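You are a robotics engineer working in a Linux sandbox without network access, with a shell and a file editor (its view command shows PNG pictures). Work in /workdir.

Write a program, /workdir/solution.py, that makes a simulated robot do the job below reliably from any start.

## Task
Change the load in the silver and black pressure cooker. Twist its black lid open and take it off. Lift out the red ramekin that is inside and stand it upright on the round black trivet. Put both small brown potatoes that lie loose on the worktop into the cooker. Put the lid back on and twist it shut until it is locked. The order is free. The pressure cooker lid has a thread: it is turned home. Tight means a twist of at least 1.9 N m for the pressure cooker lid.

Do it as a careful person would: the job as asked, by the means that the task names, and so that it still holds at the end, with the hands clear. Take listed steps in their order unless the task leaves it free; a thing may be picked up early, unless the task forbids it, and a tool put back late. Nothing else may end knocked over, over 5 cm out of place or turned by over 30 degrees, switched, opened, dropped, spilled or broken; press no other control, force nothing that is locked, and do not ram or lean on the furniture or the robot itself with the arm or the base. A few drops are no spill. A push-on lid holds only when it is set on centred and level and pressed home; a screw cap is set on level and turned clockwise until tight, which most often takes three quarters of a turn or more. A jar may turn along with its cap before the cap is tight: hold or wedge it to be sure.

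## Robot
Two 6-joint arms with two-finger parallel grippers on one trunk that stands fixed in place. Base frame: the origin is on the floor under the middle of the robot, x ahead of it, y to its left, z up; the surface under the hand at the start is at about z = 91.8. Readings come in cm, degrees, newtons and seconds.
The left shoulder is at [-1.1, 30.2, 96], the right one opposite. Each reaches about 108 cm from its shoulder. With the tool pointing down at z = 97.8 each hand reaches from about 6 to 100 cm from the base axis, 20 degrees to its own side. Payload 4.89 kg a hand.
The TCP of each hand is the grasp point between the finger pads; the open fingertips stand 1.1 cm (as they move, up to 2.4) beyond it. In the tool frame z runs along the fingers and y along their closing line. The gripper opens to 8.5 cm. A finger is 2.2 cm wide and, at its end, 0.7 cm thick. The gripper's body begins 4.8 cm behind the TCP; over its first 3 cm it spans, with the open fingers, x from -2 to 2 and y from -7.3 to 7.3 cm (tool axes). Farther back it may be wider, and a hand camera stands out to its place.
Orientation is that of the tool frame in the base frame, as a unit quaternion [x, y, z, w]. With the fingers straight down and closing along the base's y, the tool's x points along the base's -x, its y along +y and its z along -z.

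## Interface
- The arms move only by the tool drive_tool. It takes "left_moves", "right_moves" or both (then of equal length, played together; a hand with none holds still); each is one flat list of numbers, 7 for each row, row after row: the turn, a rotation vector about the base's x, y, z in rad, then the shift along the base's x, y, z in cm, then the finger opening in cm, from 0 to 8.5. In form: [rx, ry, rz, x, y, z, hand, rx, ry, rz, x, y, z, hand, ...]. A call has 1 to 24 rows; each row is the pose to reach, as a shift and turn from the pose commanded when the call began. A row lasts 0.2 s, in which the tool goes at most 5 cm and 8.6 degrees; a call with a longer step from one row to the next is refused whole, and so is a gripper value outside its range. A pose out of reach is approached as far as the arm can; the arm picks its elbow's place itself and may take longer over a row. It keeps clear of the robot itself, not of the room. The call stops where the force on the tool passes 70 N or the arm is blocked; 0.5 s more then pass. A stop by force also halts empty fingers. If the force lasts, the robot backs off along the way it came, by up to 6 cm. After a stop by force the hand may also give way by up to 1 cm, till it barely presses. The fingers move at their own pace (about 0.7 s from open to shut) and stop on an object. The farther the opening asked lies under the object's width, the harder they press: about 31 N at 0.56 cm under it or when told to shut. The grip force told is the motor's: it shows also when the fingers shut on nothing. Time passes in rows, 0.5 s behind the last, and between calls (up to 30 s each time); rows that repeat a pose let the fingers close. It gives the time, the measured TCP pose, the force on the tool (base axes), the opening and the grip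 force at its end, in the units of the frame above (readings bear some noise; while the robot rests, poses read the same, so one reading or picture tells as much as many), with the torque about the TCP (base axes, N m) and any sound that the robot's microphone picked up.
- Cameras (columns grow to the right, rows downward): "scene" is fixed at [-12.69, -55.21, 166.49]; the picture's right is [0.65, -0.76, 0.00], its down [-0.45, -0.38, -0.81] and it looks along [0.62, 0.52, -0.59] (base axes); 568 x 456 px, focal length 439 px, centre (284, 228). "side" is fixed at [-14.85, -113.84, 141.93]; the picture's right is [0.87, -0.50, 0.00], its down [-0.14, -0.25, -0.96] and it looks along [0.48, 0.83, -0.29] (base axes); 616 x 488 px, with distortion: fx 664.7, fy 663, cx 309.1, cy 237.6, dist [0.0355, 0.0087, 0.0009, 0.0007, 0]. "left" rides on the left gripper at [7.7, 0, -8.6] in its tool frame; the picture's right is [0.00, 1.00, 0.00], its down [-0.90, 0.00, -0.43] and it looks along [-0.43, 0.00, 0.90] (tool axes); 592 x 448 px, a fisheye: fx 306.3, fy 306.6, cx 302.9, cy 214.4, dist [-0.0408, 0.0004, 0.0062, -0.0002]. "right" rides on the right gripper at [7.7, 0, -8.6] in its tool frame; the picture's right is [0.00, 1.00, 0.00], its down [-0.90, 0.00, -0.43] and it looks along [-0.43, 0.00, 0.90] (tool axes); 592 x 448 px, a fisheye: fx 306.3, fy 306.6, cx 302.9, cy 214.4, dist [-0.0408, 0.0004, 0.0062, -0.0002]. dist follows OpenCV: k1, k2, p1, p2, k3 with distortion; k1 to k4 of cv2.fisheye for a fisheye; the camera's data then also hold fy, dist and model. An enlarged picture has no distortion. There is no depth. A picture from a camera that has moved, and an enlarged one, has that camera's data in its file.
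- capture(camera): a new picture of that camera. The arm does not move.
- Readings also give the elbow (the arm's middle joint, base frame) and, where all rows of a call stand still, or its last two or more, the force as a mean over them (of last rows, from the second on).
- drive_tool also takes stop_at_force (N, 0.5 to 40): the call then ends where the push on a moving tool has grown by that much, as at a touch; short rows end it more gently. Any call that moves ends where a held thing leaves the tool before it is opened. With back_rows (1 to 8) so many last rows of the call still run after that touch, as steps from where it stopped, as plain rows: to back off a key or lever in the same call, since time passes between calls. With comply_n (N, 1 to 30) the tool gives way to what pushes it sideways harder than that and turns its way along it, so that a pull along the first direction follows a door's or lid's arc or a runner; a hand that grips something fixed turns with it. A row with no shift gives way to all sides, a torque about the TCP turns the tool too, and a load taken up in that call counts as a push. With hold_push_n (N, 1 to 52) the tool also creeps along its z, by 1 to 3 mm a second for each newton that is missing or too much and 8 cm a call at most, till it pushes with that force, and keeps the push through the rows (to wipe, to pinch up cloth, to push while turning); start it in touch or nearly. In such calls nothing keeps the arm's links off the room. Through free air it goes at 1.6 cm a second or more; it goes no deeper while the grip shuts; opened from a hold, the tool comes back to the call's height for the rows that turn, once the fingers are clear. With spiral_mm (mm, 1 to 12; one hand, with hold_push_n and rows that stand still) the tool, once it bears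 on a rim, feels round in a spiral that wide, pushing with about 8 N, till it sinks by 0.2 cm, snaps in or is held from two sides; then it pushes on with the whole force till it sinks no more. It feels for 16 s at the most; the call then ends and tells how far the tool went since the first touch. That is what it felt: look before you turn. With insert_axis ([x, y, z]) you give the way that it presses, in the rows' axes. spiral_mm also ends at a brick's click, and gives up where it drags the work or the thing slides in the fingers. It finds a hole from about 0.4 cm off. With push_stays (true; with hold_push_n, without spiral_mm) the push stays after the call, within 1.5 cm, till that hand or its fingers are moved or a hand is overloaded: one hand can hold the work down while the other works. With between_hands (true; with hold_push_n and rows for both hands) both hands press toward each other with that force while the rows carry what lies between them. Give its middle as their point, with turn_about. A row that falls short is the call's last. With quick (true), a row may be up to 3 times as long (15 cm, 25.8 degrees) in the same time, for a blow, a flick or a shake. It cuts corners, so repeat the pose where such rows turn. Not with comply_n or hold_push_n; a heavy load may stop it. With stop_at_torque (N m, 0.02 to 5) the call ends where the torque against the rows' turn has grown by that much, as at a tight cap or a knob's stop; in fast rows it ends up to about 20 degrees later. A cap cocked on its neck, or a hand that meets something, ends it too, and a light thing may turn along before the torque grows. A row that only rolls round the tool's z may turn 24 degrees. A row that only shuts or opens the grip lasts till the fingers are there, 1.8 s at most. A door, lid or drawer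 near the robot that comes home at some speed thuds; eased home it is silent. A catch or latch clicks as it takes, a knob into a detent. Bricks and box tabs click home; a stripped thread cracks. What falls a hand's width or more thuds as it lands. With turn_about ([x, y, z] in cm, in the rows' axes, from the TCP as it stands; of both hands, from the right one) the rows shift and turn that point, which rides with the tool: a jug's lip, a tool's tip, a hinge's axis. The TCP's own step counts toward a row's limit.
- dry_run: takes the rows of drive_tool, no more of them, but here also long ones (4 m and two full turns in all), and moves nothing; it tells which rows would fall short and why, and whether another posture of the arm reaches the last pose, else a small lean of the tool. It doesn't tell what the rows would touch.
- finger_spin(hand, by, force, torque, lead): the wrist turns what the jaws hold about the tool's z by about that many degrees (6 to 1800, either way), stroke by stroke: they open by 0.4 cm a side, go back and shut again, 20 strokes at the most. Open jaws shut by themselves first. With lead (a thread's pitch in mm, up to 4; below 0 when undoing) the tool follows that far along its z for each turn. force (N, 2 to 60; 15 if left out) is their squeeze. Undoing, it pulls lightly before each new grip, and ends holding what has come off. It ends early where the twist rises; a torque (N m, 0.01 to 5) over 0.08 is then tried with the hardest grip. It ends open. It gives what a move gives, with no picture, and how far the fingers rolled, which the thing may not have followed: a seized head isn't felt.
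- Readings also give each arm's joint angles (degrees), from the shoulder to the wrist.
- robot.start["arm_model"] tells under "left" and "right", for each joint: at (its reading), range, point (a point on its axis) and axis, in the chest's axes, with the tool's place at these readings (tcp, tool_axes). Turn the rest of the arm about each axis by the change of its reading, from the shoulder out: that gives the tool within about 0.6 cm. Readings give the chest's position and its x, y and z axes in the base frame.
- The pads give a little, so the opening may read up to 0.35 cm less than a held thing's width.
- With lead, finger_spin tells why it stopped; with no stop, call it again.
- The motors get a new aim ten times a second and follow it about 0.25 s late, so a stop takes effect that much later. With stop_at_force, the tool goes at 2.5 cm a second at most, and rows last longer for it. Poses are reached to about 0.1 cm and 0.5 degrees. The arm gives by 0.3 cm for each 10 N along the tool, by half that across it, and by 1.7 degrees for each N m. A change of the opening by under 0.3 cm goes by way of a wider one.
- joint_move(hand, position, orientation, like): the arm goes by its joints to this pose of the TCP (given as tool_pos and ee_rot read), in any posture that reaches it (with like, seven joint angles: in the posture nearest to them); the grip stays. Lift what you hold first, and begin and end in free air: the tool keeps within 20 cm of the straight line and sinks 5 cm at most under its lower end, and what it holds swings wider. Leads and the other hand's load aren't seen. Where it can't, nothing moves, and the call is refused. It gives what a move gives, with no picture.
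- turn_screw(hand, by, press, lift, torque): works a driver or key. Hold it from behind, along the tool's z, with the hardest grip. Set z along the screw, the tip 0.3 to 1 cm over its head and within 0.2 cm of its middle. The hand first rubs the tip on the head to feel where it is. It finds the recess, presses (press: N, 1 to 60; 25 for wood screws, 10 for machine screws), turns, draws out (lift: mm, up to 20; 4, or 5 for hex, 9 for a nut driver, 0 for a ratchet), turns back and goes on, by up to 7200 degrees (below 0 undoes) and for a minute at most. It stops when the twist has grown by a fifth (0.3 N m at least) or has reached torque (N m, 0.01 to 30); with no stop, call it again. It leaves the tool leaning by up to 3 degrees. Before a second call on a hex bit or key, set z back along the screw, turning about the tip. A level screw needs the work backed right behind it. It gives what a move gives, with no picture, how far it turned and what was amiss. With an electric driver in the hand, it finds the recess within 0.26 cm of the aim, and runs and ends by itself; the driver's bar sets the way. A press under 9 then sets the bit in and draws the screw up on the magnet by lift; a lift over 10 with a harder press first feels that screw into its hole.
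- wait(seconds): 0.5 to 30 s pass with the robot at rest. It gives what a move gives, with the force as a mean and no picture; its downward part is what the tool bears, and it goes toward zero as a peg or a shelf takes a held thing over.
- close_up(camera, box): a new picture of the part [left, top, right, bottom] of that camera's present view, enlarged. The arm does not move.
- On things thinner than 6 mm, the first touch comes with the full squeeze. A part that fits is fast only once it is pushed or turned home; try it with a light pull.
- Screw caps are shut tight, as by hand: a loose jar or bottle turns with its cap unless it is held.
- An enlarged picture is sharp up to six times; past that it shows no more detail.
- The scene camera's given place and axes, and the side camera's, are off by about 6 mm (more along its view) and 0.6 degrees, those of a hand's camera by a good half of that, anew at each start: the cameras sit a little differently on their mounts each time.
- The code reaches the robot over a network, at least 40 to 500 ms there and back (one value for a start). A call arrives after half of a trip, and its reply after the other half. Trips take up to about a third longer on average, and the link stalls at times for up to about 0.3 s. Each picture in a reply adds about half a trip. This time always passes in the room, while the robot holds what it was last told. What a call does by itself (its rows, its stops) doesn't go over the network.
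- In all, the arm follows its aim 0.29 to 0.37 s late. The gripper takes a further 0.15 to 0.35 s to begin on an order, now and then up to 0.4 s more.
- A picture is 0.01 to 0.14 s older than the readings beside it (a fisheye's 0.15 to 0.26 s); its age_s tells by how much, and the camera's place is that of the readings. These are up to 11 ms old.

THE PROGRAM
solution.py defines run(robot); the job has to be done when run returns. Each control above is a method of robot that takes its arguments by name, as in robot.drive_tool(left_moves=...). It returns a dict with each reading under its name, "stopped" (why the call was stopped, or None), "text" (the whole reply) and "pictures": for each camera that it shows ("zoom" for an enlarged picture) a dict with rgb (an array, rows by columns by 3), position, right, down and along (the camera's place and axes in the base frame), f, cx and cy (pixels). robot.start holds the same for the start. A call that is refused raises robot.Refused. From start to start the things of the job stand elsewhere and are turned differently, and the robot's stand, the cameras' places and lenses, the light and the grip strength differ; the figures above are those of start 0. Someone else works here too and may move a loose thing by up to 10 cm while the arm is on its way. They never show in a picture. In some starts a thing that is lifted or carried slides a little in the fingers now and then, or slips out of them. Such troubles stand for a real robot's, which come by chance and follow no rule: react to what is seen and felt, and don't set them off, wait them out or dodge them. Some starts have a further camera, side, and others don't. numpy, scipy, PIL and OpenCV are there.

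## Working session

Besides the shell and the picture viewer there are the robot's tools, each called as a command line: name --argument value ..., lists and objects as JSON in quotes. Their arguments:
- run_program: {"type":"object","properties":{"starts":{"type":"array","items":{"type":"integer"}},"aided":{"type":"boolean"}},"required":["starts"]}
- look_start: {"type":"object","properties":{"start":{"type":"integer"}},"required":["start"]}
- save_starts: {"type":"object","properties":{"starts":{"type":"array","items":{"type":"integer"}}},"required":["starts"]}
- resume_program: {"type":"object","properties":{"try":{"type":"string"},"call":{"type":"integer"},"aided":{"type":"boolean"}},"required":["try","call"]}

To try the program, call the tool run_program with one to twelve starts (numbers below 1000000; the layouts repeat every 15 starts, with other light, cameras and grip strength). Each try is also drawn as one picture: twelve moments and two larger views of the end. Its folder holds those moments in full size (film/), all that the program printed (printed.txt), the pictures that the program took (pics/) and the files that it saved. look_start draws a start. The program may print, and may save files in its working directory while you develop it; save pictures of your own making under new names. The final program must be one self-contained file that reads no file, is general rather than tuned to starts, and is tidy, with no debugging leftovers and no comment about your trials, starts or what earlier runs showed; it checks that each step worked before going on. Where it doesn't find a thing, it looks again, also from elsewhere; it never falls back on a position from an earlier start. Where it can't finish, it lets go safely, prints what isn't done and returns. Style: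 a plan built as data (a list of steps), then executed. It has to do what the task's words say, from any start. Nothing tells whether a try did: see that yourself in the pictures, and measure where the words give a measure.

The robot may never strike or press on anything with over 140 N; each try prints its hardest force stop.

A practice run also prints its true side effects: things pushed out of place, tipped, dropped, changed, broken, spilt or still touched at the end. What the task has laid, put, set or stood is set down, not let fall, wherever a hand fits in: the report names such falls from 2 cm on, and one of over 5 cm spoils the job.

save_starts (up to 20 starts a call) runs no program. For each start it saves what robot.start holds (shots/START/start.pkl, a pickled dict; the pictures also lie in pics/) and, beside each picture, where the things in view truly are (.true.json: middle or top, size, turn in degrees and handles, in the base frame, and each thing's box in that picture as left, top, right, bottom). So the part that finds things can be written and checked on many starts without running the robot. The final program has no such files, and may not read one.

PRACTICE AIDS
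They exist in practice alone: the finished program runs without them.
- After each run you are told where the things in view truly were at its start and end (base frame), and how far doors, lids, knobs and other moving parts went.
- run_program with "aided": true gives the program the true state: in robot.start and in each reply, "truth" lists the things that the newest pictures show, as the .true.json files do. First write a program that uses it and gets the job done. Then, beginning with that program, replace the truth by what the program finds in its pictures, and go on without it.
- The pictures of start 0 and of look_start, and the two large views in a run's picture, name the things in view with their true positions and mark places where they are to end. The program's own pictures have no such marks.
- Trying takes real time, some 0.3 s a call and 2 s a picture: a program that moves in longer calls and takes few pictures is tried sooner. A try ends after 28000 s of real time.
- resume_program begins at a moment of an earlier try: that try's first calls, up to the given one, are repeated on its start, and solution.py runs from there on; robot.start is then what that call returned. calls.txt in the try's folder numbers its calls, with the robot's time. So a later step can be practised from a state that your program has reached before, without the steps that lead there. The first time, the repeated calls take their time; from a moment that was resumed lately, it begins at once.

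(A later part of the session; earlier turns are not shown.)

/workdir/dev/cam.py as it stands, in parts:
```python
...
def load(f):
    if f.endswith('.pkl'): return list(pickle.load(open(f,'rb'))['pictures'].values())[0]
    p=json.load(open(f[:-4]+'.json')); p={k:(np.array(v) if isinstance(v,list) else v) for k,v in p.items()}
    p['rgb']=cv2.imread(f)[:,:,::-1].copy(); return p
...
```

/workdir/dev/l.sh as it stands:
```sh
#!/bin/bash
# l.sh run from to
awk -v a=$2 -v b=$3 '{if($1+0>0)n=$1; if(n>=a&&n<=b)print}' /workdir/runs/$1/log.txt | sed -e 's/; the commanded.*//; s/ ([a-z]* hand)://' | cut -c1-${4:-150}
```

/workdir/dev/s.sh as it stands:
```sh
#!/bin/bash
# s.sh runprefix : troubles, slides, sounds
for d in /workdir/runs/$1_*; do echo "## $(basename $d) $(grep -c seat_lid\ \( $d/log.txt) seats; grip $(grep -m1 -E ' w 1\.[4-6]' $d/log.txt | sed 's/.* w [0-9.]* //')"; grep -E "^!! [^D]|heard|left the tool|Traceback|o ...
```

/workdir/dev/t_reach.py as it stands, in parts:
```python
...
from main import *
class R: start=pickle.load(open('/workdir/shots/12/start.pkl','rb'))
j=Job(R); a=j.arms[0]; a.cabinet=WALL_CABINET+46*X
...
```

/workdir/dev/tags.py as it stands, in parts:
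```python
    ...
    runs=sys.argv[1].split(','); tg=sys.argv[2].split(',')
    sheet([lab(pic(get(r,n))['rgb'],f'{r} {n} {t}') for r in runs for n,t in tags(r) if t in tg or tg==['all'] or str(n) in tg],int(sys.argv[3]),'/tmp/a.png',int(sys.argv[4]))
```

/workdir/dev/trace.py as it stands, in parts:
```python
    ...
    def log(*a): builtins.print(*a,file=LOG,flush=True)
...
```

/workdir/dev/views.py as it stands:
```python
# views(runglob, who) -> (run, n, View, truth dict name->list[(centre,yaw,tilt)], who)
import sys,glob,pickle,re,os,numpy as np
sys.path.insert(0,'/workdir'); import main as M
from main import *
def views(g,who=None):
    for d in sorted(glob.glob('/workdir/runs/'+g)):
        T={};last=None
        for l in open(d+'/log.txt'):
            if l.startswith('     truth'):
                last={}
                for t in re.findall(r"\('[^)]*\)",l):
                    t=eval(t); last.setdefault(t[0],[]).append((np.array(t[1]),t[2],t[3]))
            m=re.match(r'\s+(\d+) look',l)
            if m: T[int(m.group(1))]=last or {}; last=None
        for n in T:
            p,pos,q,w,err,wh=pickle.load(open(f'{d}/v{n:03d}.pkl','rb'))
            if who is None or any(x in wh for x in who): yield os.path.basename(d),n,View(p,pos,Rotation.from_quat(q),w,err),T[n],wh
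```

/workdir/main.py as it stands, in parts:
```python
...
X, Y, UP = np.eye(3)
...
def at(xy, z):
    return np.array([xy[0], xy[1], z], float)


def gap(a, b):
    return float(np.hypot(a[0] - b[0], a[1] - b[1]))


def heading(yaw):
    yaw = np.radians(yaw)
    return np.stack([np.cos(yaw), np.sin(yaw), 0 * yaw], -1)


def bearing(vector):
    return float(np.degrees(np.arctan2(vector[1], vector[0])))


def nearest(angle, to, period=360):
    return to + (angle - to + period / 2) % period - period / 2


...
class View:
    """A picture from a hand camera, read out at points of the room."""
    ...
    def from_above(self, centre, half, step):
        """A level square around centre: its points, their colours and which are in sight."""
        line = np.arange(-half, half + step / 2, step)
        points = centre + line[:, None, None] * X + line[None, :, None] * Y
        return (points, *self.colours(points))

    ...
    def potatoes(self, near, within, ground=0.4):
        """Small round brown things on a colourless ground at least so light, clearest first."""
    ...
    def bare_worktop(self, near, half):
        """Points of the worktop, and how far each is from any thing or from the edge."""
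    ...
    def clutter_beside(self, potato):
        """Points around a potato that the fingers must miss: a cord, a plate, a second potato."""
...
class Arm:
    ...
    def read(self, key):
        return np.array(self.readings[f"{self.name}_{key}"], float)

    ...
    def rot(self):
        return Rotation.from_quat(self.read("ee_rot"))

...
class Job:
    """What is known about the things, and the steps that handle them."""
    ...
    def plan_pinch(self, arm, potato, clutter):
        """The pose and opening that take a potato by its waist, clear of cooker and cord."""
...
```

run_program --starts '[82,97,112,81,83,84,85,86]'

```text
start 82: the program ran to its end; ended at 581 s after 232 calls; force stops 0; side effects: none; picture: runs/025_start82/film.png
truly, at the start (base frame, cm): pressure cooker middle [70.0, 0.0, 100.0], turned -90.0 degrees; trivet top [53.1, 45.0, 93.6], turned -95.0 degrees; potato middle [78.1, -16.5, 93.9], turned 76.0 degrees; potato middle [65.3, -24.9, 93.9], turned -146.0 degrees; pressure cooker lid middle [70.0, 0.0, 111.9], turned -90.0 degrees; cooker off key middle [59.0, -2.3, 96.2], slid to -0.0 (shut 0.0, open 0.2); cooker cook key middle [59.0, 2.3, 96.2], slid to -0.0 (shut 0.0, open 0.2)
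truly, at the end (base frame, cm): pressure cooker middle [69.9, 0.0, 100.0], turned -91.0 degrees; ramekin middle [53.0, 44.7, 95.9], turned -42.0 degrees; trivet top [53.1, 45.0, 93.6], turned -95.0 degrees; potato middle [70.1, -4.3, 96.5], turned -88.0 degrees; potato middle [69.8, 4.2, 96.9], turned -97.0 degrees; trivet middle [53.1, 45.0, 92.7], turned -95.0 degrees
truly, parts that move: cooker off key slides from 0 (shut) to 2 (open) mm: -0 at the start, -0 to -0 on the way, -0 at the end; cooker cook key slides from 0 (shut) to 2 (open) mm: -0 at the start, -0 to -0 on the way, -0 at the end; linen drawer slides from 0 (shut) to 400 (open) mm: 0 at the start, 0 to 0 on the way, 0 at the end; corn starch box flap turns from 0 (shut) to 170 (open) degrees: 100 at the start, 100 to 100 on the way, 100 at the end; baking soda box flap turns from 0 (shut) to 170 (open) degrees: 84 at the start, 84 to 84 on the way, 84 at the end; cutlery drawer slides from 0 (shut) to 400 (open) mm: 0 at the start, 0 to 0 on the way, 0 at the end; utensil drawer slides from 0 (shut) to 400 (open) mm: 0 at the start, 0 to 0 on the way, 0 at the end; end drawer slides from 0 (shut) to 400 (open) mm: 0 at the start, 0 to 0 on the way, 0 at the end
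134 Trying to put the second potato into the cooker: the potato slipped out of the fingers.
232 Done: the ramekin is on the trivet and both potatoes are in the locked cooker.

start 97: the program ran to its end; ended at 508 s after 213 calls; force stops 0; side effects: none; picture: runs/025_start97/film.png
truly, at the start (base frame, cm): pressure cooker middle [70.0, 0.0, 100.0], turned -90.0 degrees; trivet top [53.1, 45.0, 93.6], turned -95.0 degrees; potato middle [78.1, -16.5, 93.9], turned 76.0 degrees; potato middle [65.3, -24.9, 93.9], turned -146.0 degrees; cooker cook key middle [59.0, 2.3, 96.2], slid to -0.0 (shut 0.0, open 0.2); pressure cooker lid middle [70.0, 0.0, 111.9], turned -90.0 degrees; cooker off key middle [59.0, -2.3, 96.2], slid to -0.0 (shut 0.0, open 0.2)
truly, at the end (base frame, cm): pressure cooker middle [70.0, 0.0, 100.0], turned -91.0 degrees; ramekin middle [52.9, 44.8, 95.9], turned -42.0 degrees; trivet top [53.1, 45.0, 93.6], turned -95.0 degrees; potato middle [70.2, -4.6, 96.5], turned -34.0 degrees; potato middle [69.9, 4.3, 96.9], turned -96.0 degrees; trivet middle [53.1, 45.0, 92.7], turned -95.0 degrees
truly, parts that move: cooker cook key slides from 0 (shut) to 2 (open) mm: -0 at the start, -0 to -0 on the way, -0 at the end; cooker off key slides from 0 (shut) to 2 (open) mm: -0 at the start, -0 to -0 on the way, -0 at the end; linen drawer slides from 0 (shut) to 400 (open) mm: 0 at the start, 0 to 0 on the way, 0 at the end; corn starch box flap turns from 0 (shut) to 170 (open) degrees: 100 at the start, 100 to 100 on the way, 100 at the end; baking soda box flap turns from 0 (shut) to 170 (open) degrees: 84 at the start, 84 to 84 on the way, 84 at the end; cutlery drawer slides from 0 (shut) to 400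 (open) mm: 0 at the start, 0 to 0 on the way, 0 at the end; utensil drawer slides from 0 (shut) to 400 (open) mm: 0 at the start, 0 to 0 on the way, 0 at the end; end drawer slides from 0 (shut) to 400 (open) mm: 0 at the start, 0 to 0 on the way, 0 at the end
213 Done: the ramekin is on the trivet and both potatoes are in the locked cooker.

start 112: the program ran to its end; ended at 486 s after 218 calls; force stops 0; side effects: none; picture: runs/025_start112/film.png
truly, at the start (base frame, cm): pressure cooker middle [70.0, 0.0, 100.0], turned -90.0 degrees; trivet top [53.1, 45.0, 93.6], turned -95.0 degrees; potato middle [78.1, -16.5, 93.9], turned 76.0 degrees; potato middle [65.3, -24.9, 93.9], turned -146.0 degrees; pressure cooker lid middle [70.0, 0.0, 111.9], turned -90.0 degrees; cooker off key middle [59.0, -2.3, 96.2], slid to -0.0 (shut 0.0, open 0.2); cooker cook key middle [59.0, 2.3, 96.2], slid to -0.0 (shut 0.0, open 0.2)
truly, at the end (base frame, cm): pressure cooker middle [70.0, 0.0, 100.0], turned -91.0 degrees; ramekin middle [53.1, 44.5, 95.9], turned -44.0 degrees; trivet top [53.1, 45.0, 93.6], turned -95.0 degrees; potato middle [69.0, -4.5, 96.5], turned -39.0 degrees; potato middle [70.1, 4.0, 96.9], turned -88.0 degrees; trivet middle [53.1, 45.0, 92.7], turned -95.0 degrees
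truly, parts that move: cooker off key slides from 0 (shut) to 2 (open) mm: -0 at the start, -0 to -0 on the way, -0 at the end; cooker cook key slides from 0 (shut) to 2 (open) mm: -0 at the start, -0 to -0 on the way, -0 at the end; linen drawer slides from 0 (shut) to 400 (open) mm: 0 at the start, 0 to 0 on the way, 0 at the end; corn starch box flap turns from 0 (shut) to 170 (open) degrees: 100 at the start, 100 to 100 on the way, 100 at the end; baking soda box flap turns from 0 (shut) to 170 (open) degrees: 84 at the start, 84 to 84 on the way, 84 at the end; cutlery drawer slides from 0 (shut) to 400 (open) mm: 0 at the start, 0 to 0 on the way, 0 at the end; utensil drawer slides from 0 (shut) to 400 (open) mm: 0 at the start, 0 to 0 on the way, 0 at the end; end drawer slides from 0 (shut) to 400 (open) mm: 0 at the start, 0 to 0 on the way, 0 at the end
218 Done: the ramekin is on the trivet and both potatoes are in the locked cooker.

start 81: the program ran to its end; ended at 526 s after 204 calls; force stops 0; side effects: none; picture: runs/025_start81/film.png
truly, at the start (base frame, cm): pressure cooker middle [65.0, 0.0, 100.0], turned -90.0 degrees; trivet top [50.8, 24.7, 93.6], turned 116.0 degrees; potato middle [57.6, -39.7, 93.5], turned 163.0 degrees; potato middle [69.8, -20.0, 93.9], turned -107.0 degrees; pressure cooker lid middle [65.0, 0.0, 111.9], turned -90.0 degrees; cooker off key middle [54.0, -2.3, 96.2], slid to -0.0 (shut 0.0, open 0.2); cooker cook key middle [54.0, 2.3, 96.2], slid to -0.0 (shut 0.0, open 0.2); trivet middle [50.8, 24.7, 92.7], turned 116.0 degrees; pressure cooker cord middle [70.1, -22.8, 95.1]
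truly, at the end (base frame, cm): pressure cooker middle [65.0, 0.0, 100.0], turned -90.0 degrees; ramekin middle [50.8, 24.4, 95.9], turned -34.0 degrees; trivet top [50.8, 24.7, 93.6], turned 116.0 degrees; potato middle [64.9, 4.3, 96.5], turned -108.0 degrees; potato middle [64.9, -4.2, 96.9], turned 126.0 degrees; trivet middle [50.8, 24.7, 92.7], turned 116.0 degrees; pressure cooker lid middle [65.0, 0.0, 111.9], turned -89.0 degrees
truly, parts that move: cooker off key slides from 0 (shut) to 2 (open) mm: -0 at the start, -0 to -0 on the way, -0 at the end; cooker cook key slides from 0 (shut) to 2 (open) mm: -0 at the start, -0 to -0 on the way, -0 at the end; linen drawer slides from 0 (shut) to 400 (open) mm: 0 at the start, 0 to 0 on the way, 0 at the end; corn starch box flap turns from 0 (shut) to 170 (open) degrees: 100 at the start, 100 to 100 on the way, 100 at the end; cutlery drawer slides from 0 (shut) to 400 (open) mm: 0 at the start, 0 to 0 on the way, 0 at the end; utensil drawer slides from 0 (shut) to 400 (open) mm: 0 at the start, 0 to 0 on the way, 0 at the end; end drawer slides from 0 (shut) to 400 (open) mm: 0 at the start, 0 to 0 on the way, 0 at the end
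204 Done: the ramekin is on the trivet and both potatoes are in the locked cooker.

start 83: the program ran to its end; ended at 529 s after 232 calls; force stops 0; side effects: none; picture: runs/025_start83/film.png
truly, at the start (base frame, cm): pressure cooker middle [65.0, 5.0, 100.0], turned -90.0 degrees; trivet top [50.7, 31.9, 93.6], turned -7.0 degrees; potato middle [60.6, -21.5, 93.5], turned -78.0 degrees; potato middle [50.3, -14.1, 93.9], turned -18.0 degrees; pressure cooker lid middle [65.0, 5.0, 111.9], turned -90.0 degrees; cooker cook key middle [54.0, 7.3, 96.2], slid to -0.0 (shut 0.0, open 0.2); cooker off key middle [54.0, 2.7, 96.2], slid to -0.0 (shut 0.0, open 0.2); trivet middle [50.7, 31.9, 92.7], turned -7.0 degrees
truly, at the end (base frame, cm): pressure cooker middle [65.0, 5.0, 100.0], turned -90.0 degrees; ramekin middle [50.6, 31.6, 95.9], turned -38.0 degrees; trivet top [50.7, 31.9, 93.6], turned -7.0 degrees; potato middle [65.0, 0.6, 96.5], turned 71.0 degrees; potato middle [64.9, 9.7, 96.9], turned 99.0 degrees; trivet middle [50.7, 31.9, 92.7], turned -7.0 degrees; pressure cooker lid middle [65.0, 5.0, 111.9], turned -89.0 degrees; cooker cook key middle [54.0, 7.3, 96.2], slid to -0.0 (shut 0.0, open 0.2)
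truly, parts that move: cooker cook key slides from 0 (shut) to 2 (open) mm: -0 at the start, -0 to -0 on the way, -0 at the end; cooker off key slides from 0 (shut) to 2 (open) mm: -0 at the start, -0 to -0 on the way, -0 at the end; linen drawer slides from 0 (shut) to 400 (open) mm: 0 at the start, 0 to 0 on the way, 0 at the end; corn starch box flap turns from 0 (shut) to 170 (open) degrees: 100 at the start, 100 to 100 on the way, 100 at the end; cutlery drawer slides from 0 (shut) to 400 (open) mm: 0 at the start, 0 to 0 on the way, 0 at the end; end drawer slides from 0 (shut) to 400 (open) mm: 0 at the start, 0 to 0 on the way, 0 at the end
171 Trying to put the lid on and twist it tight: the lid slipped out of the fingers.
232 Done: the ramekin is on the trivet and both potatoes are in the locked cooker.

start 84: the program ran to its end; ended at 495 s after 212 calls; force stops 0; side effects: none; picture: runs/025_start84/film.png
truly, at the start (base frame, cm): pressure cooker middle [60.0, 5.0, 100.0], turned -90.0 degrees; trivet top [47.6, 45.2, 93.6], turned -47.0 degrees; potato middle [39.7, -10.7, 93.5], turned 169.0 degrees; potato middle [52.4, -52.5, 93.9], turned 121.0 degrees; pressure cooker lid middle [60.0, 5.0, 111.9], turned -90.0 degrees; cooker cook key middle [49.0, 7.3, 96.2], slid to -0.0 (shut 0.0, open 0.2); cooker off key middle [49.0, 2.7, 96.2], slid to -0.0 (shut 0.0, open 0.2)
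truly, at the end (base frame, cm): pressure cooker middle [60.0, 5.0, 100.0], turned -90.0 degrees; ramekin middle [47.4, 45.0, 95.9], turned -48.0 degrees; trivet top [47.6, 45.2, 93.6], turned -47.0 degrees; potato middle [60.1, 9.4, 96.5], turned -100.0 degrees; potato middle [60.6, 0.1, 96.9], turned -58.0 degrees; pressure cooker lid middle [60.0, 5.0, 111.9], turned -89.0 degrees; trivet middle [47.6, 45.2, 92.7], turned -47.0 degrees; cooker cook key middle [49.0, 7.3, 96.2], slid to -0.0 (shut 0.0, open 0.2); cooker off key middle [49.0, 2.8, 96.2], slid to -0.0 (shut 0.0, open 0.2); pressure cooker cord middle [64.0, -18.9, 94.7]
truly, parts that move: cooker cook key slides from 0 (shut) to 2 (open) mm: -0 at the start, -0 to -0 on the way, -0 at the end; cooker off key slides from 0 (shut) to 2 (open) mm: -0 at the start, -0 to -0 on the way, -0 at the end; linen drawer slides from 0 (shut) to 400 (open) mm: 0 at the start, 0 to 0 on the way, 0 at the end; corn starch box flap turns from 0 (shut) to 170 (open) degrees: 100 at the start, 100 to 100 on the way, 100 at the end; baking soda box flap turns from 0 (shut) to 170 (open) degrees: 84 at the start, 84 to 84 on the way, 84 at the end; cutlery drawer slides from 0 (shut) to 400 (open) mm: 0 at the start, 0 to 0 on the way, 0 at the end; end drawer slides from 0 (shut) to 400 (open) mm: 0 at the start, 0 to 0 on the way, 0 at the end
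212 Done: the ramekin is on the trivet and both potatoes are in the locked cooker.

start 85: the program ran to its end; ended at 440 s after 210 calls; force stops 0; side effects: none; picture: runs/025_start85/film.png
truly, at the start (base frame, cm): pressure cooker middle [65.0, 5.0, 100.0], turned -90.0 degrees; trivet top [51.3, 37.2, 93.6], turned -44.0 degrees; potato middle [45.7, 1.2, 93.5], turned 8.0 degrees; potato middle [45.1, -53.1, 93.9], turned -151.0 degrees; pressure cooker lid middle [65.0, 5.0, 111.9], turned -90.0 degrees; cooker cook key middle [54.0, 7.3, 96.2], slid to -0.0 (shut 0.0, open 0.2); trivet middle [51.3, 37.2, 92.7], turned -44.0 degrees; cooker off key middle [54.0, 2.7, 96.2], slid to -0.0 (shut 0.0, open 0.2)
truly, at the end (base frame, cm): pressure cooker middle [65.0, 5.0, 100.0], turned -90.0 degrees; ramekin middle [51.2, 37.0, 95.9], turned -41.0 degrees; trivet top [51.3, 37.2, 93.6], turned -44.0 degrees; potato middle [65.0, 0.4, 96.5], turned -93.0 degrees; potato middle [65.1, 9.3, 96.9], turned -86.0 degrees; trivet middle [51.3, 37.2, 92.7], turned -44.0 degrees; pressure cooker lid middle [65.0, 5.0, 111.9], turned -90.0 degrees; cooker cook key middle [54.0, 7.3, 96.2], slid to -0.0 (shut 0.0, open 0.2)
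truly, parts that move: cooker cook key slides from 0 (shut) to 2 (open) mm: -0 at the start, -0 to -0 on the way, -0 at the end; cooker off key slides from 0 (shut) to 2 (open) mm: -0 at the start, -0 to -0 on the way, -0 at the end; linen drawer slides from 0 (shut) to 400 (open) mm: 0 at the start, 0 to 0 on the way, 0 at the end; corn starch box flap turns from 0 (shut) to 170 (open) degrees: 100 at the start, 100 to 100 on the way, 100 at the end; cutlery drawer slides from 0 (shut) to 400 (open) mm: 0 at the start, 0 to 0 on the way, 0 at the end; end drawer slides from 0 (shut) to 400 (open) mm: 0 at the start, 0 to 0 on the way, 0 at the end; utensil drawer slides from 0 (shut) to 400 (open) mm: 0 at the start, 0 to 0 on the way, 0 at the end
210 Done: the ramekin is on the trivet and both potatoes are in the locked cooker.

start 86: the program ran to its end; ended at 431 s after 205 calls; force stops 0; side effects: none; picture: runs/025_start86/film.png
truly, at the start (base frame, cm): pressure cooker middle [60.0, 0.0, 100.0], turned -90.0 degrees; trivet top [47.2, 34.9, 93.6], turned -123.0 degrees; potato middle [43.3, -45.2, 93.5], turned -79.0 degrees; potato middle [55.3, -31.7, 93.9], turned -26.0 degrees; pressure cooker lid middle [60.0, 0.0, 111.9], turned -90.0 degrees; cooker cook key middle [49.0, 2.3, 96.2], slid to -0.0 (shut 0.0, open 0.2); cooker off key middle [49.0, -2.3, 96.2], slid to -0.0 (shut 0.0, open 0.2); pressure cooker cord middle [64.0, -23.9, 94.7]
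truly, at the end (base frame, cm): pressure cooker middle [60.0, 0.0, 100.0], turned -90.0 degrees; ramekin middle [47.1, 34.7, 95.9], turned -42.0 degrees; trivet top [47.2, 34.9, 93.6], turned -123.0 degrees; potato middle [59.9, 4.5, 96.5], turned -109.0 degrees; potato middle [60.1, -4.1, 96.9], turned 112.0 degrees; trivet middle [47.2, 34.9, 92.7], turned -123.0 degrees; pressure cooker lid middle [60.0, 0.0, 111.9], turned -90.0 degrees; pressure cooker cord middle [64.0, -23.9, 94.7]; cooker off key middle [49.0, -2.2, 96.2], slid to -0.0 (shut 0.0, open 0.2); cooker cook key middle [49.0, 2.3, 96.2], slid to -0.0 (shut 0.0, open 0.2)
truly, parts that move: cooker cook key slides from 0 (shut) to 2 (open) mm: -0 at the start, -0 to -0 on the way, -0 at the end; cooker off key slides from 0 (shut) to 2 (open) mm: -0 at the start, -0 to -0 on the way, -0 at the end; linen drawer slides from 0 (shut) to 400 (open) mm: 0 at the start, 0 to 0 on the way, 0 at the end; corn starch box flap turns from 0 (shut) to 170 (open) degrees: 100 at the start, 100 to 100 on the way, 100 at the end; cutlery drawer slides from 0 (shut) to 400 (open) mm: 0 at the start, 0 to 0 on the way, 0 at the end; utensil drawer slides from 0 (shut) to 400 (open) mm: 0 at the start, 0 to 0 on the way, 0 at the end; end drawer slides from 0 (shut) to 400 (open) mm: 0 at the start, 0 to 0 on the way, 0 at the end
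205 Done: the ramekin is on the trivet and both potatoes are in the locked cooker.
```

View /workdir/runs/025_start82/film.png

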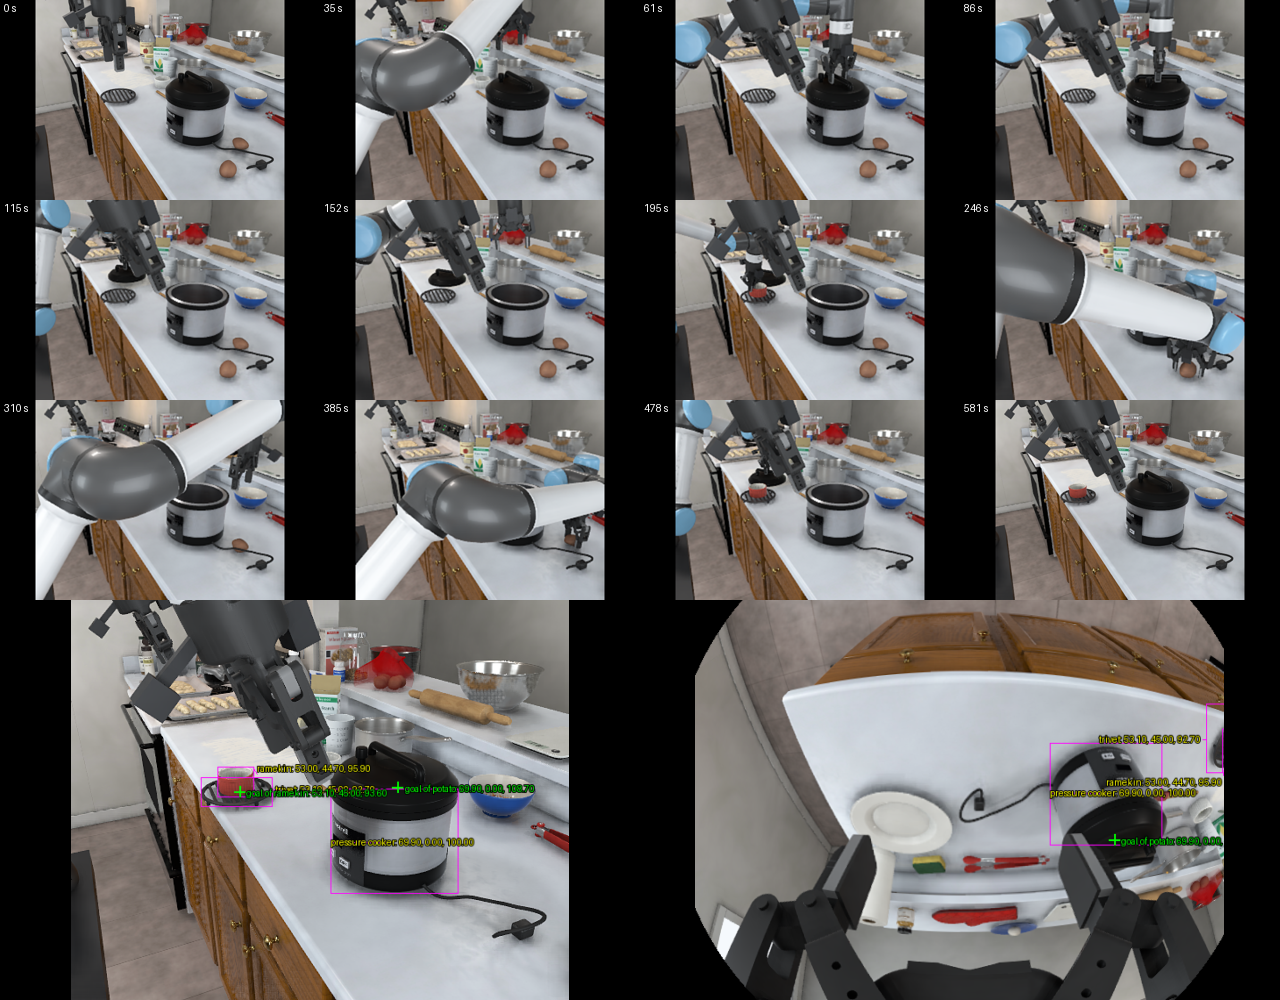

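```bash
cd /workdir && dev/s.sh 025 | cut -c1-130; dev/l.sh 025_start82 121 152 120; for r in 015_start22 015_start37 019_start52 022_start67 025_start97 025_start112; do echo $r $(grep -A14 "plan_pinch right P(7" runs/$r/log.txt | awk '/plan_pinch/{print $7,$8,$9,$10,$11,$12,$13,$14,$15} /^[0-9]/{print $6"/"$18}' | tr '\n' ' '); done
```

```text
## 025_start112 1 seats; grip 26 
## 025_start81 1 seats; grip 29 
## 025_start82 1 seats; grip 28 
   . measure_lid_in_hand -> 0.55 (-0.14 0.06 5.59) 
133 341.9 r 74.08 -10.78 115.4 R -28 6 2 F 1.2 -0.4 -0.8 T 0.0 w 0.6 1 heard: thud row 14 (right hand): the held thing left the to
!! Trying to put the second potato into the cooker: the potato slipped out of the fingers.
## 025_start83 1 seats; grip 38 
170 415.6 l 64.73 5.54 119.02 R -53 0 0 F -0.6 0.4 0.0 T -0.01 w 0.0 30 row 22 (left hand): the held thing left the tool; the comm
!! Trying to put the lid on and twist it tight: the lid slipped out of the fingers.
## 025_start84 1 seats; grip 36 
## 025_start85 1 seats; grip 34 
## 025_start86 1 seats; grip 41 
## 025_start97 1 seats; grip 25 
121 306.8 r 76.01 -15.15 125.96 R 112 0 -7 F 0.17 -0.1 -0.37 T -0.02 w 8.53 0 
122 309.1 r 76.01 -15.13 116.31 R 112 0 0 F 0.09 -0.02 -0.14 T 0.0 w 8.53 0 
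   123 look find_potato look_down
   . potatoes (76.68 -17.00 94.08) 14 -> [P(77.71 -16.76 94.08)]  
   . plan_pinch right P(77.71 -16.76 94.08) arr(292, 3) -> [(77.68 -16.72 95.16) R(26.73 -0.68 19.99) 6.91]  
124 314.9 r 77.63 -16.73 113.34 R 26 -1 20 F -0.11 0.01 0.07 T -0.03 w 6.92 0 
125 321.0 r 77.66 -16.66 103.22 R 27 -1 20 F -0.04 -0.48 -0.27 T -0.01 w 6.92 0 
   126 look load_potato pick_potato
   . potatoes (77.71 -16.76 94.08) 1.20 -> [P(77.54 -16.82 94.08)]  
127 326.6 r 77.68 -16.69 95.19 R 27 -1 20 F 0.05 -0.21 0.07 T 0.04 w 6.92 0 
128 329.0 r 77.69 -16.69 95.21 R 27 -1 20 F -0.03 0.12 1.54 T -0.03 w 5.45 29 
129 331.1 r 77.66 -16.83 97.56 R 27 -1 20 F -0.05 0.01 -0.73 T 0.01 w 5.45 29 
130 333.3 r 77.74 -16.63 102.22 R 27 -1 20 F -0.24 0.04 -0.65 T 0.04 w 5.45 29 
131 335.7 r 77.67 -16.75 108.2 R 27 0 20 F 0.15 0.04 -0.64 T 0.0 w 5.45 29 
132 338.3 r 77.7 -16.64 115.29 R 27 -1 20 F -0.32 -0.07 -0.76 T 0.02 w 5.45 28 
133 341.9 r 74.08 -10.78 115.4 R -28 6 2 F 1.2 -0.4 -0.8 T 0.0 w 0.6 1 heard: thud row 14 the held thing left the tool
134 343.9 r 74.05 -10.72 115.42 R -27 6 2 F -0.1 0.19 -0.18 T -0.01 w 0.0 24 
!! Trying to put the second potato into the cooker: the potato slipped out of the fingers.
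== let_go
== load_potato 2
135 346.5 r 74.03 -10.79 125.91 R -27 0 9 F 0.05 0.09 0.08 T 0.02 w 0.0 23 
136 350.8 r 69.72 -0.09 126.18 R 33 -10 0 F 0.13 0.14 -0.05 T -0.05 w 0.0 23 
137 353.2 r 69.73 -0.09 126.18 R 33 -10 0 F -0.04 -0.06 -0.17 T -0.02 w 8.5 0 
   138 look locate look_down
   . find open cooker (69.94 0.01 108.46) 18 0.55 [108.38] -> (69.94 -0.02 108.45)  
   . potatoes (69.94 -0.02 97.08) 7.50 -> [P(69.71 4.46 97.08)]  
== pick_potato
139 358.3 r 38.08 -29.97 128.8 R 0 -22 0 F 0.09 0.07 -0.33 T -0.01 w 8.5 0 
   140 look find_potato survey
   . potatoes (53.08 -29.97 94.08) 50 -> [P(83.18 -16.26 94.08)]  
141 364.8 r 79.35 -15.56 126.02 R 124 4 -15 F -0.5 0.3 -0.2 T -0.03 w 8.5 0 
142 366.8 r 80.8 -15.13 125.86 R 129 5 -14 F -0.25 0.19 0.2 T 0.02 w 8.5 0 
143 369.2 r 80.86 -15.11 116.39 R 129 1 -3 F -0.09 0.0 0.16 T 0.01 w 8.5 0 
   144 look find_potato look_down
   . potatoes (83.18 -16.26 94.08) 14 -> [P(83.95 -16.24 94.08)]  
   . plan_pinch right P(83.95 -16.24 94.08) arr(66, 3) -> [(83.96 -16.21 94.18) R(162.80 0.00 0.00) 6.63]  
145 372.8 r 83.94 -16.14 113.32 R 163 3 -2 F -0.27 0.07 -0.2 T -0.04 w 6.6 0 
146 379.2 r 83.97 -16.25 102.25 R 163 0 0 F -0.23 0.24 0.04 T -0.03 w 6.6 0 
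   147 look load_potato pick_potato
   . potatoes (83.95 -16.24 94.08) 1.20 -> [P(84.16 -16.26 94.08)]  
148 384.8 r 83.91 -16.28 94.19 R 163 0 0 F -0.21 0.02 0.08 T -0.01 w 6.6 0 
149 387.3 r 83.91 -16.28 94.22 R 163 0 0 F 0.0 -0.12 1.42 T -0.01 w 4.94 30 
150 389.3 r 83.97 -16.2 96.63 R 163 0 0 F -0.34 0.03 -0.88 T -0.01 w 4.94 28 
151 391.5 r 84.02 -16.17 101.16 R 163 0 0 F 0.09 0.0 -0.29 T 0.01 w 4.94 28 
152 393.9 r 83.9 -16.19 107.12 R 162 0 0 F -0.21 -0.02 -0.61 T -0.01 w 4.94 29 
015_start22 arr(269, 3) -> [(77.89 -16.43 95.20) R(34.97 -3.40 19.72) 113.28/7.04 103.25/7.04 95.25/7.04 95.29/5.6 97.56/5.6 102.2/5.6 108.2/5.6 115.41/5.6 115.41/5.6 115.33/5.6
015_start37 arr(388, 3) -> [(78.02 -16.57 95.19) R(35.13 -3.40 19.72) 113.41/6.93 103.25/6.87 95.17/6.87 95.2/5.59 97.63/5.59 102.24/5.59 108.11/5.59 115.44/5.59 115.42/5.59 115.42/5.59
019_start52 arr(288, 3) -> [(77.72 -16.73 95.14) R(26.68 -0.68 19.99) 113.43/6.91 103.1/6.91 95.08/6.91 95.1/5.47 97.63/5.47 102.13/5.47 108.1/5.47 115.41/5.47 115.41/5.47 115.49/5.47
022_start67 arr(309, 3) -> [(77.72 -16.74 95.16) R(26.52 -0.68 19.99) 113.21/7.03 103.26/7.03 95.17/7.03 95.2/5.49 97.58/5.49 102.24/5.49 108.05/5.49 115.36/5.49 115.4/5.49 115.37/5.49
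025_start97 arr(322, 3) -> [(77.77 -16.77 95.16) R(26.59 -0.68 19.99) 113.42/7.04 103.1/7.04 95.21/7.04 95.25/5.43 97.49/5.43 102.31/5.43 108.26/5.43 115.18/5.43 115.42/5.43 115.4/5.43
025_start112 arr(271, 3) -> [(77.69 -16.69 95.15) R(26.64 -0.68 19.99) 113.26/6.93 103.21/6.93 95.12/6.93 95.15/5.5 97.69/5.5 102.22/5.5 108.06/5.5 115.32/5.5 115.46/5.5 115.4/5.5
```

```bash
cd /workdir && cat > dev/t_pinch.py <<'EOF'
import sys; sys.path.insert(0,'/workdir/dev')
from views import *
import collections
R=collections.defaultdict(list)
for g in ['015_*','019_*','02[125]_*']:
  for d in sorted(glob.glob('/workdir/runs/'+g)):
    L=open(d+'/log.txt').read().split('\n'); lay=int(d.split('t')[-1])%15
    for i,l in enumerate(L):
        m=re.match(r'\s+(\d+) look',l)
        if m: n=int(m.group(1))
        m=re.match(r'\s+\. plan_pinch \w+ P\((.*?)\).*R\((.*?)\) ([\d.]+)',l)
        if m:
            c=np.array(m.group(1).split(),float); e=np.array(m.group(2).split(),float)
            p,pos,q,w,err,wh=pickle.load(open(f'{d}/v{n:03d}.pkl','rb')); v=View(p,pos,Rotation.from_quat(q),w,err)
            P=min(v.potatoes(c,3),key=lambda o:gap(o.centre,c))
            a=np.arange(0,180,2.); W=np.ptp(np.percentile((P.skin-P.centre)@heading(a).T,[.5,99.5],axis=0),axis=0)
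            val,vec=np.linalg.eigh(np.cov(P.skin[:,:2].T)); skew=abs(nearest(bearing(vec[:,1])-e[0],0,180))
            ws=[float(x.split(' w ')[1].split()[0]) for x in L[i+1:i+9] if re.match(r'\d',x) and float(x.split(' w ')[1].split()[1])>15]
            pts,room=v.bare_worktop(at(c,91.85),14); way=np.linalg.norm(pts-at(c,91.85),axis=-1)
            k=np.unravel_index((np.minimum(room,6)-.2*way).argmax(),room.shape)
            R[lay,int(round(c[0]/3)*3),int(round(c[1]/3)*3)].append(f"{ws[0] if ws else 0:.1f}/{W.min():.1f}/{skew:.0f}/{(val[1]/val[0])**.5:.2f}"+(f"->{pts[k][:2].round()}{room[k]:.0f}" if skew>22 else ''))
for k in sorted(R): print(k,*R[k])
EOF
./py dev/t_pinch.py
```

```text
(0, 51, -36) 4.9/4.4/7/1.18 4.9/4.2/7/1.23
(0, 57, -45) 4.9/4.4/8/1.20 4.9/4.3/1/1.20
(1, 51, -18) 4.8/4.3/9/1.22 4.8/4.4/8/1.20
(1, 63, -18) 5.0/4.4/21/1.17 5.4/4.5/40/1.18->[ 55. -25.]6
(2, 45, -33) 4.9/4.3/17/1.15 5.1/4.3/38/1.26->[ 53. -41.]6 5.4/4.3/50/1.22->[ 54. -39.]6
(2, 54, -21) 5.0/4.5/30/1.10->[ 59. -28.]6 5.0/4.4/19/1.17 4.9/4.4/4/1.17
(3, 54, -51) 4.8/4.3/22/1.18->[ 47. -44.]6 4.8/4.3/13/1.21 4.9/4.2/13/1.24
(3, 60, -30) 5.0/4.5/10/1.15 5.0/4.5/4/1.18 4.9/4.4/2/1.18
(4, 42, -21) 5.2/4.4/32/1.19->[ 50. -28.]6 5.2/4.4/31/1.18->[ 49. -28.]6 5.2/4.4/33/1.19->[ 50. -29.]6
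(4, 45, -36) 4.9/4.4/9/1.19 4.8/4.3/8/1.21 5.8/4.4/71/1.20->[ 50. -29.]6
(5, 42, -48) 5.5/4.3/59/1.24->[ 47. -39.]6 5.5/4.3/57/1.23->[ 49. -54.]6 5.5/4.2/59/1.23->[ 48. -40.]6
(5, 57, -27) 4.9/4.4/6/1.20 4.9/4.4/6/1.19 4.9/4.4/6/1.17
(6, 57, -39) 5.7/4.5/87/1.16->[ 50. -34.]6 5.6/4.6/86/1.13->[ 49. -34.]6 5.1/4.4/31/1.14->[ 50. -34.]6 4.9/4.4/1/1.16
(6, 69, -21) 4.8/4.4/14/1.21 4.9/4.4/22/1.21 4.8/4.3/12/1.23 4.9/4.3/22/1.22
(7, 66, -24) 4.9/4.4/8/1.20 5.8/4.4/69/1.18->[ 57. -20.]6 4.9/4.4/15/1.19 4.9/4.4/8/1.19 4.9/4.4/8/1.20 4.9/4.4/15/1.19 4.9/4.4/16/1.20
(7, 78, -18) 5.6/4.7/48/1.11->[ 87. -13.]5 5.5/4.5/66/1.14->[ 87. -22.]6 5.5/4.7/69/1.14->[ 87. -22.]6 5.5/4.5/68/1.15->[ 87. -22.]6 5.5/4.5/67/1.15->[ 86. -10.]6 5.4/4.5/70/1.16->[ 86. -22.]6
(7, 78, -15) 5.6/4.7/56/1.09->[ 86. -21.]6
(7, 84, -15) 4.9/4.4/22/1.16->[92. -9.]6
(8, 51, -15) 4.9/4.4/12/1.20 4.9/4.3/13/1.21 4.9/4.3/11/1.21
(8, 60, -21) 5.0/4.4/5/1.18 4.9/4.4/1/1.19 5.0/4.3/2/1.19
(9, 39, -12) 5.0/4.4/5/1.17 4.9/4.4/7/1.17 5.0/4.4/9/1.17 5.0/4.4/8/1.17
(9, 54, -54) 4.8/4.4/18/1.19 4.8/4.3/3/1.19 4.9/4.4/19/1.20 4.8/4.4/19/1.20
(10, 45, -54) 4.7/4.4/6/1.21 4.8/4.4/0/1.19 4.8/4.3/1/1.20 4.8/4.3/2/1.21
(10, 45, 0) 5.0/4.4/8/1.18 5.0/4.4/8/1.18 5.0/4.3/8/1.18 5.0/4.5/15/1.16
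(11, 42, -45) 5.0/4.4/1/1.17 5.4/4.4/32/1.19->[ 49. -54.]6 5.0/4.4/2/1.19
(11, 54, -33) 4.7/4.3/3/1.21 4.8/4.3/8/1.23 4.7/4.4/8/1.21
(12, 54, -15) 5.1/4.4/18/1.16 5.1/4.4/17/1.16 5.1/4.4/19/1.16 5.1/4.4/21/1.16 5.1/4.4/20/1.16 5.1/4.4/21/1.17
(12, 60, -57) 4.7/4.4/0/1.22 4.8/4.4/8/1.22 4.8/4.4/8/1.21 4.8/4.4/7/1.20 4.8/4.4/10/1.20 4.8/4.4/7/1.21
(13, 39, -39) 5.3/4.3/52/1.28->[ 44. -30.]6 4.9/4.3/23/1.27->[ 47. -45.]6
(13, 54, -33) 5.4/4.4/38/1.17->[ 47. -28.]6 4.9/4.4/6/1.17
(14, 45, 0) 5.0/4.4/24/1.18->[48. -9.]6 4.9/4.4/1/1.18
(14, 57, -39) 4.9/4.4/17/1.20 4.9/4.4/10/1.18
```

```bash
cd /workdir && cat > dev/t_clut.py <<'EOF'
import sys; sys.path.insert(0,'/workdir/dev')
from views import *
class R: start=pickle.load(open('/workdir/shots/12/start.pkl','rb'))
COOK=[(60,0),(65,5),(65,0),(60,-5),(60,0),(60,-5),(65,0),(70,0),(65,5),(60,5),(65,5),(60,0),(70,-5),(60,0),(65,0)]
tiles=[];S=[]
for g in ['015_*','019_*','02[125]_*']:
  for d in sorted(glob.glob('/workdir/runs/'+g)):
    lay=int(d.split('t')[-1])%15
    for l in open(d+'/log.txt'):
        m=re.match(r'\s+(\d+) look',l)
        if m: n=int(m.group(1))
        m=re.match(r'\s+\. plan_pinch (\w+) P\((.*?)\)',l)
        if m:
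            c=np.array(m.group(2).split(),float)
            p,pos,q,w,err,wh=pickle.load(open(f'{d}/v{n:03d}.pkl','rb')); v=View(p,pos,Rotation.from_quat(q),w,err)
            P=min(v.potatoes(c,3),key=lambda o:gap(o.centre,c))
            j=Job(R); j.cooker=at(COOK[lay],108.3); arm=j.arms[m.group(1)=='right']
            cl=v.clutter_beside(P); pos,rot,op=j.plan_pinch(arm,P,cl)[:3]
            val,vec=np.linalg.eigh(np.cov(P.skin[:,:2].T)); skew=abs(nearest(bearing(vec[:,0])-bearing(rot.apply(Y)),0,180)); S.append(skew)
            if skew>28 and (lay,round(c[1]/6)) not in [t[0] for t in tiles][-99:][::1] or skew>60 and lay!=7:
                pts,rgb,seen=v.from_above(P.centre-UP,8,16/240); im=np.uint8(np.clip(rgb*220,0,255))[...,::-1].copy()
                px=lambda q:(int((q[1]-P.centre[1]+8)*15),int((q[0]-P.centre[0]+8)*15))
                for k in cl: cv2.circle(im,px(k),1,(0,255,0),-1)
                for s in(1,-1): cv2.line(im,px(pos+rot.apply([1.1,s*(op/2+.4),0])),px(pos+rot.apply([-1.1,s*(op/2+.4),0])),(0,0,255),3)
                cv2.putText(im,f'{d[-11:]}:{n} {skew:.0f}',(2,12),0,.45,(255,0,0),1); tiles.append(((lay,round(c[1]/6)),im[:240,:240]))
print(len(S),(np.array(S)>28).sum(),(np.array(S)>18).sum())
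T=[t[1] for t in tiles]; T+=[T[0]*0]*(-len(T)%6)
cv2.imwrite('/tmp/a.png',np.vstack([np.hstack(T[i:i+6]) for i in range(0,len(T),6)]))
EOF
./py dev/t_clut.py
```

```text
103 25 39
```

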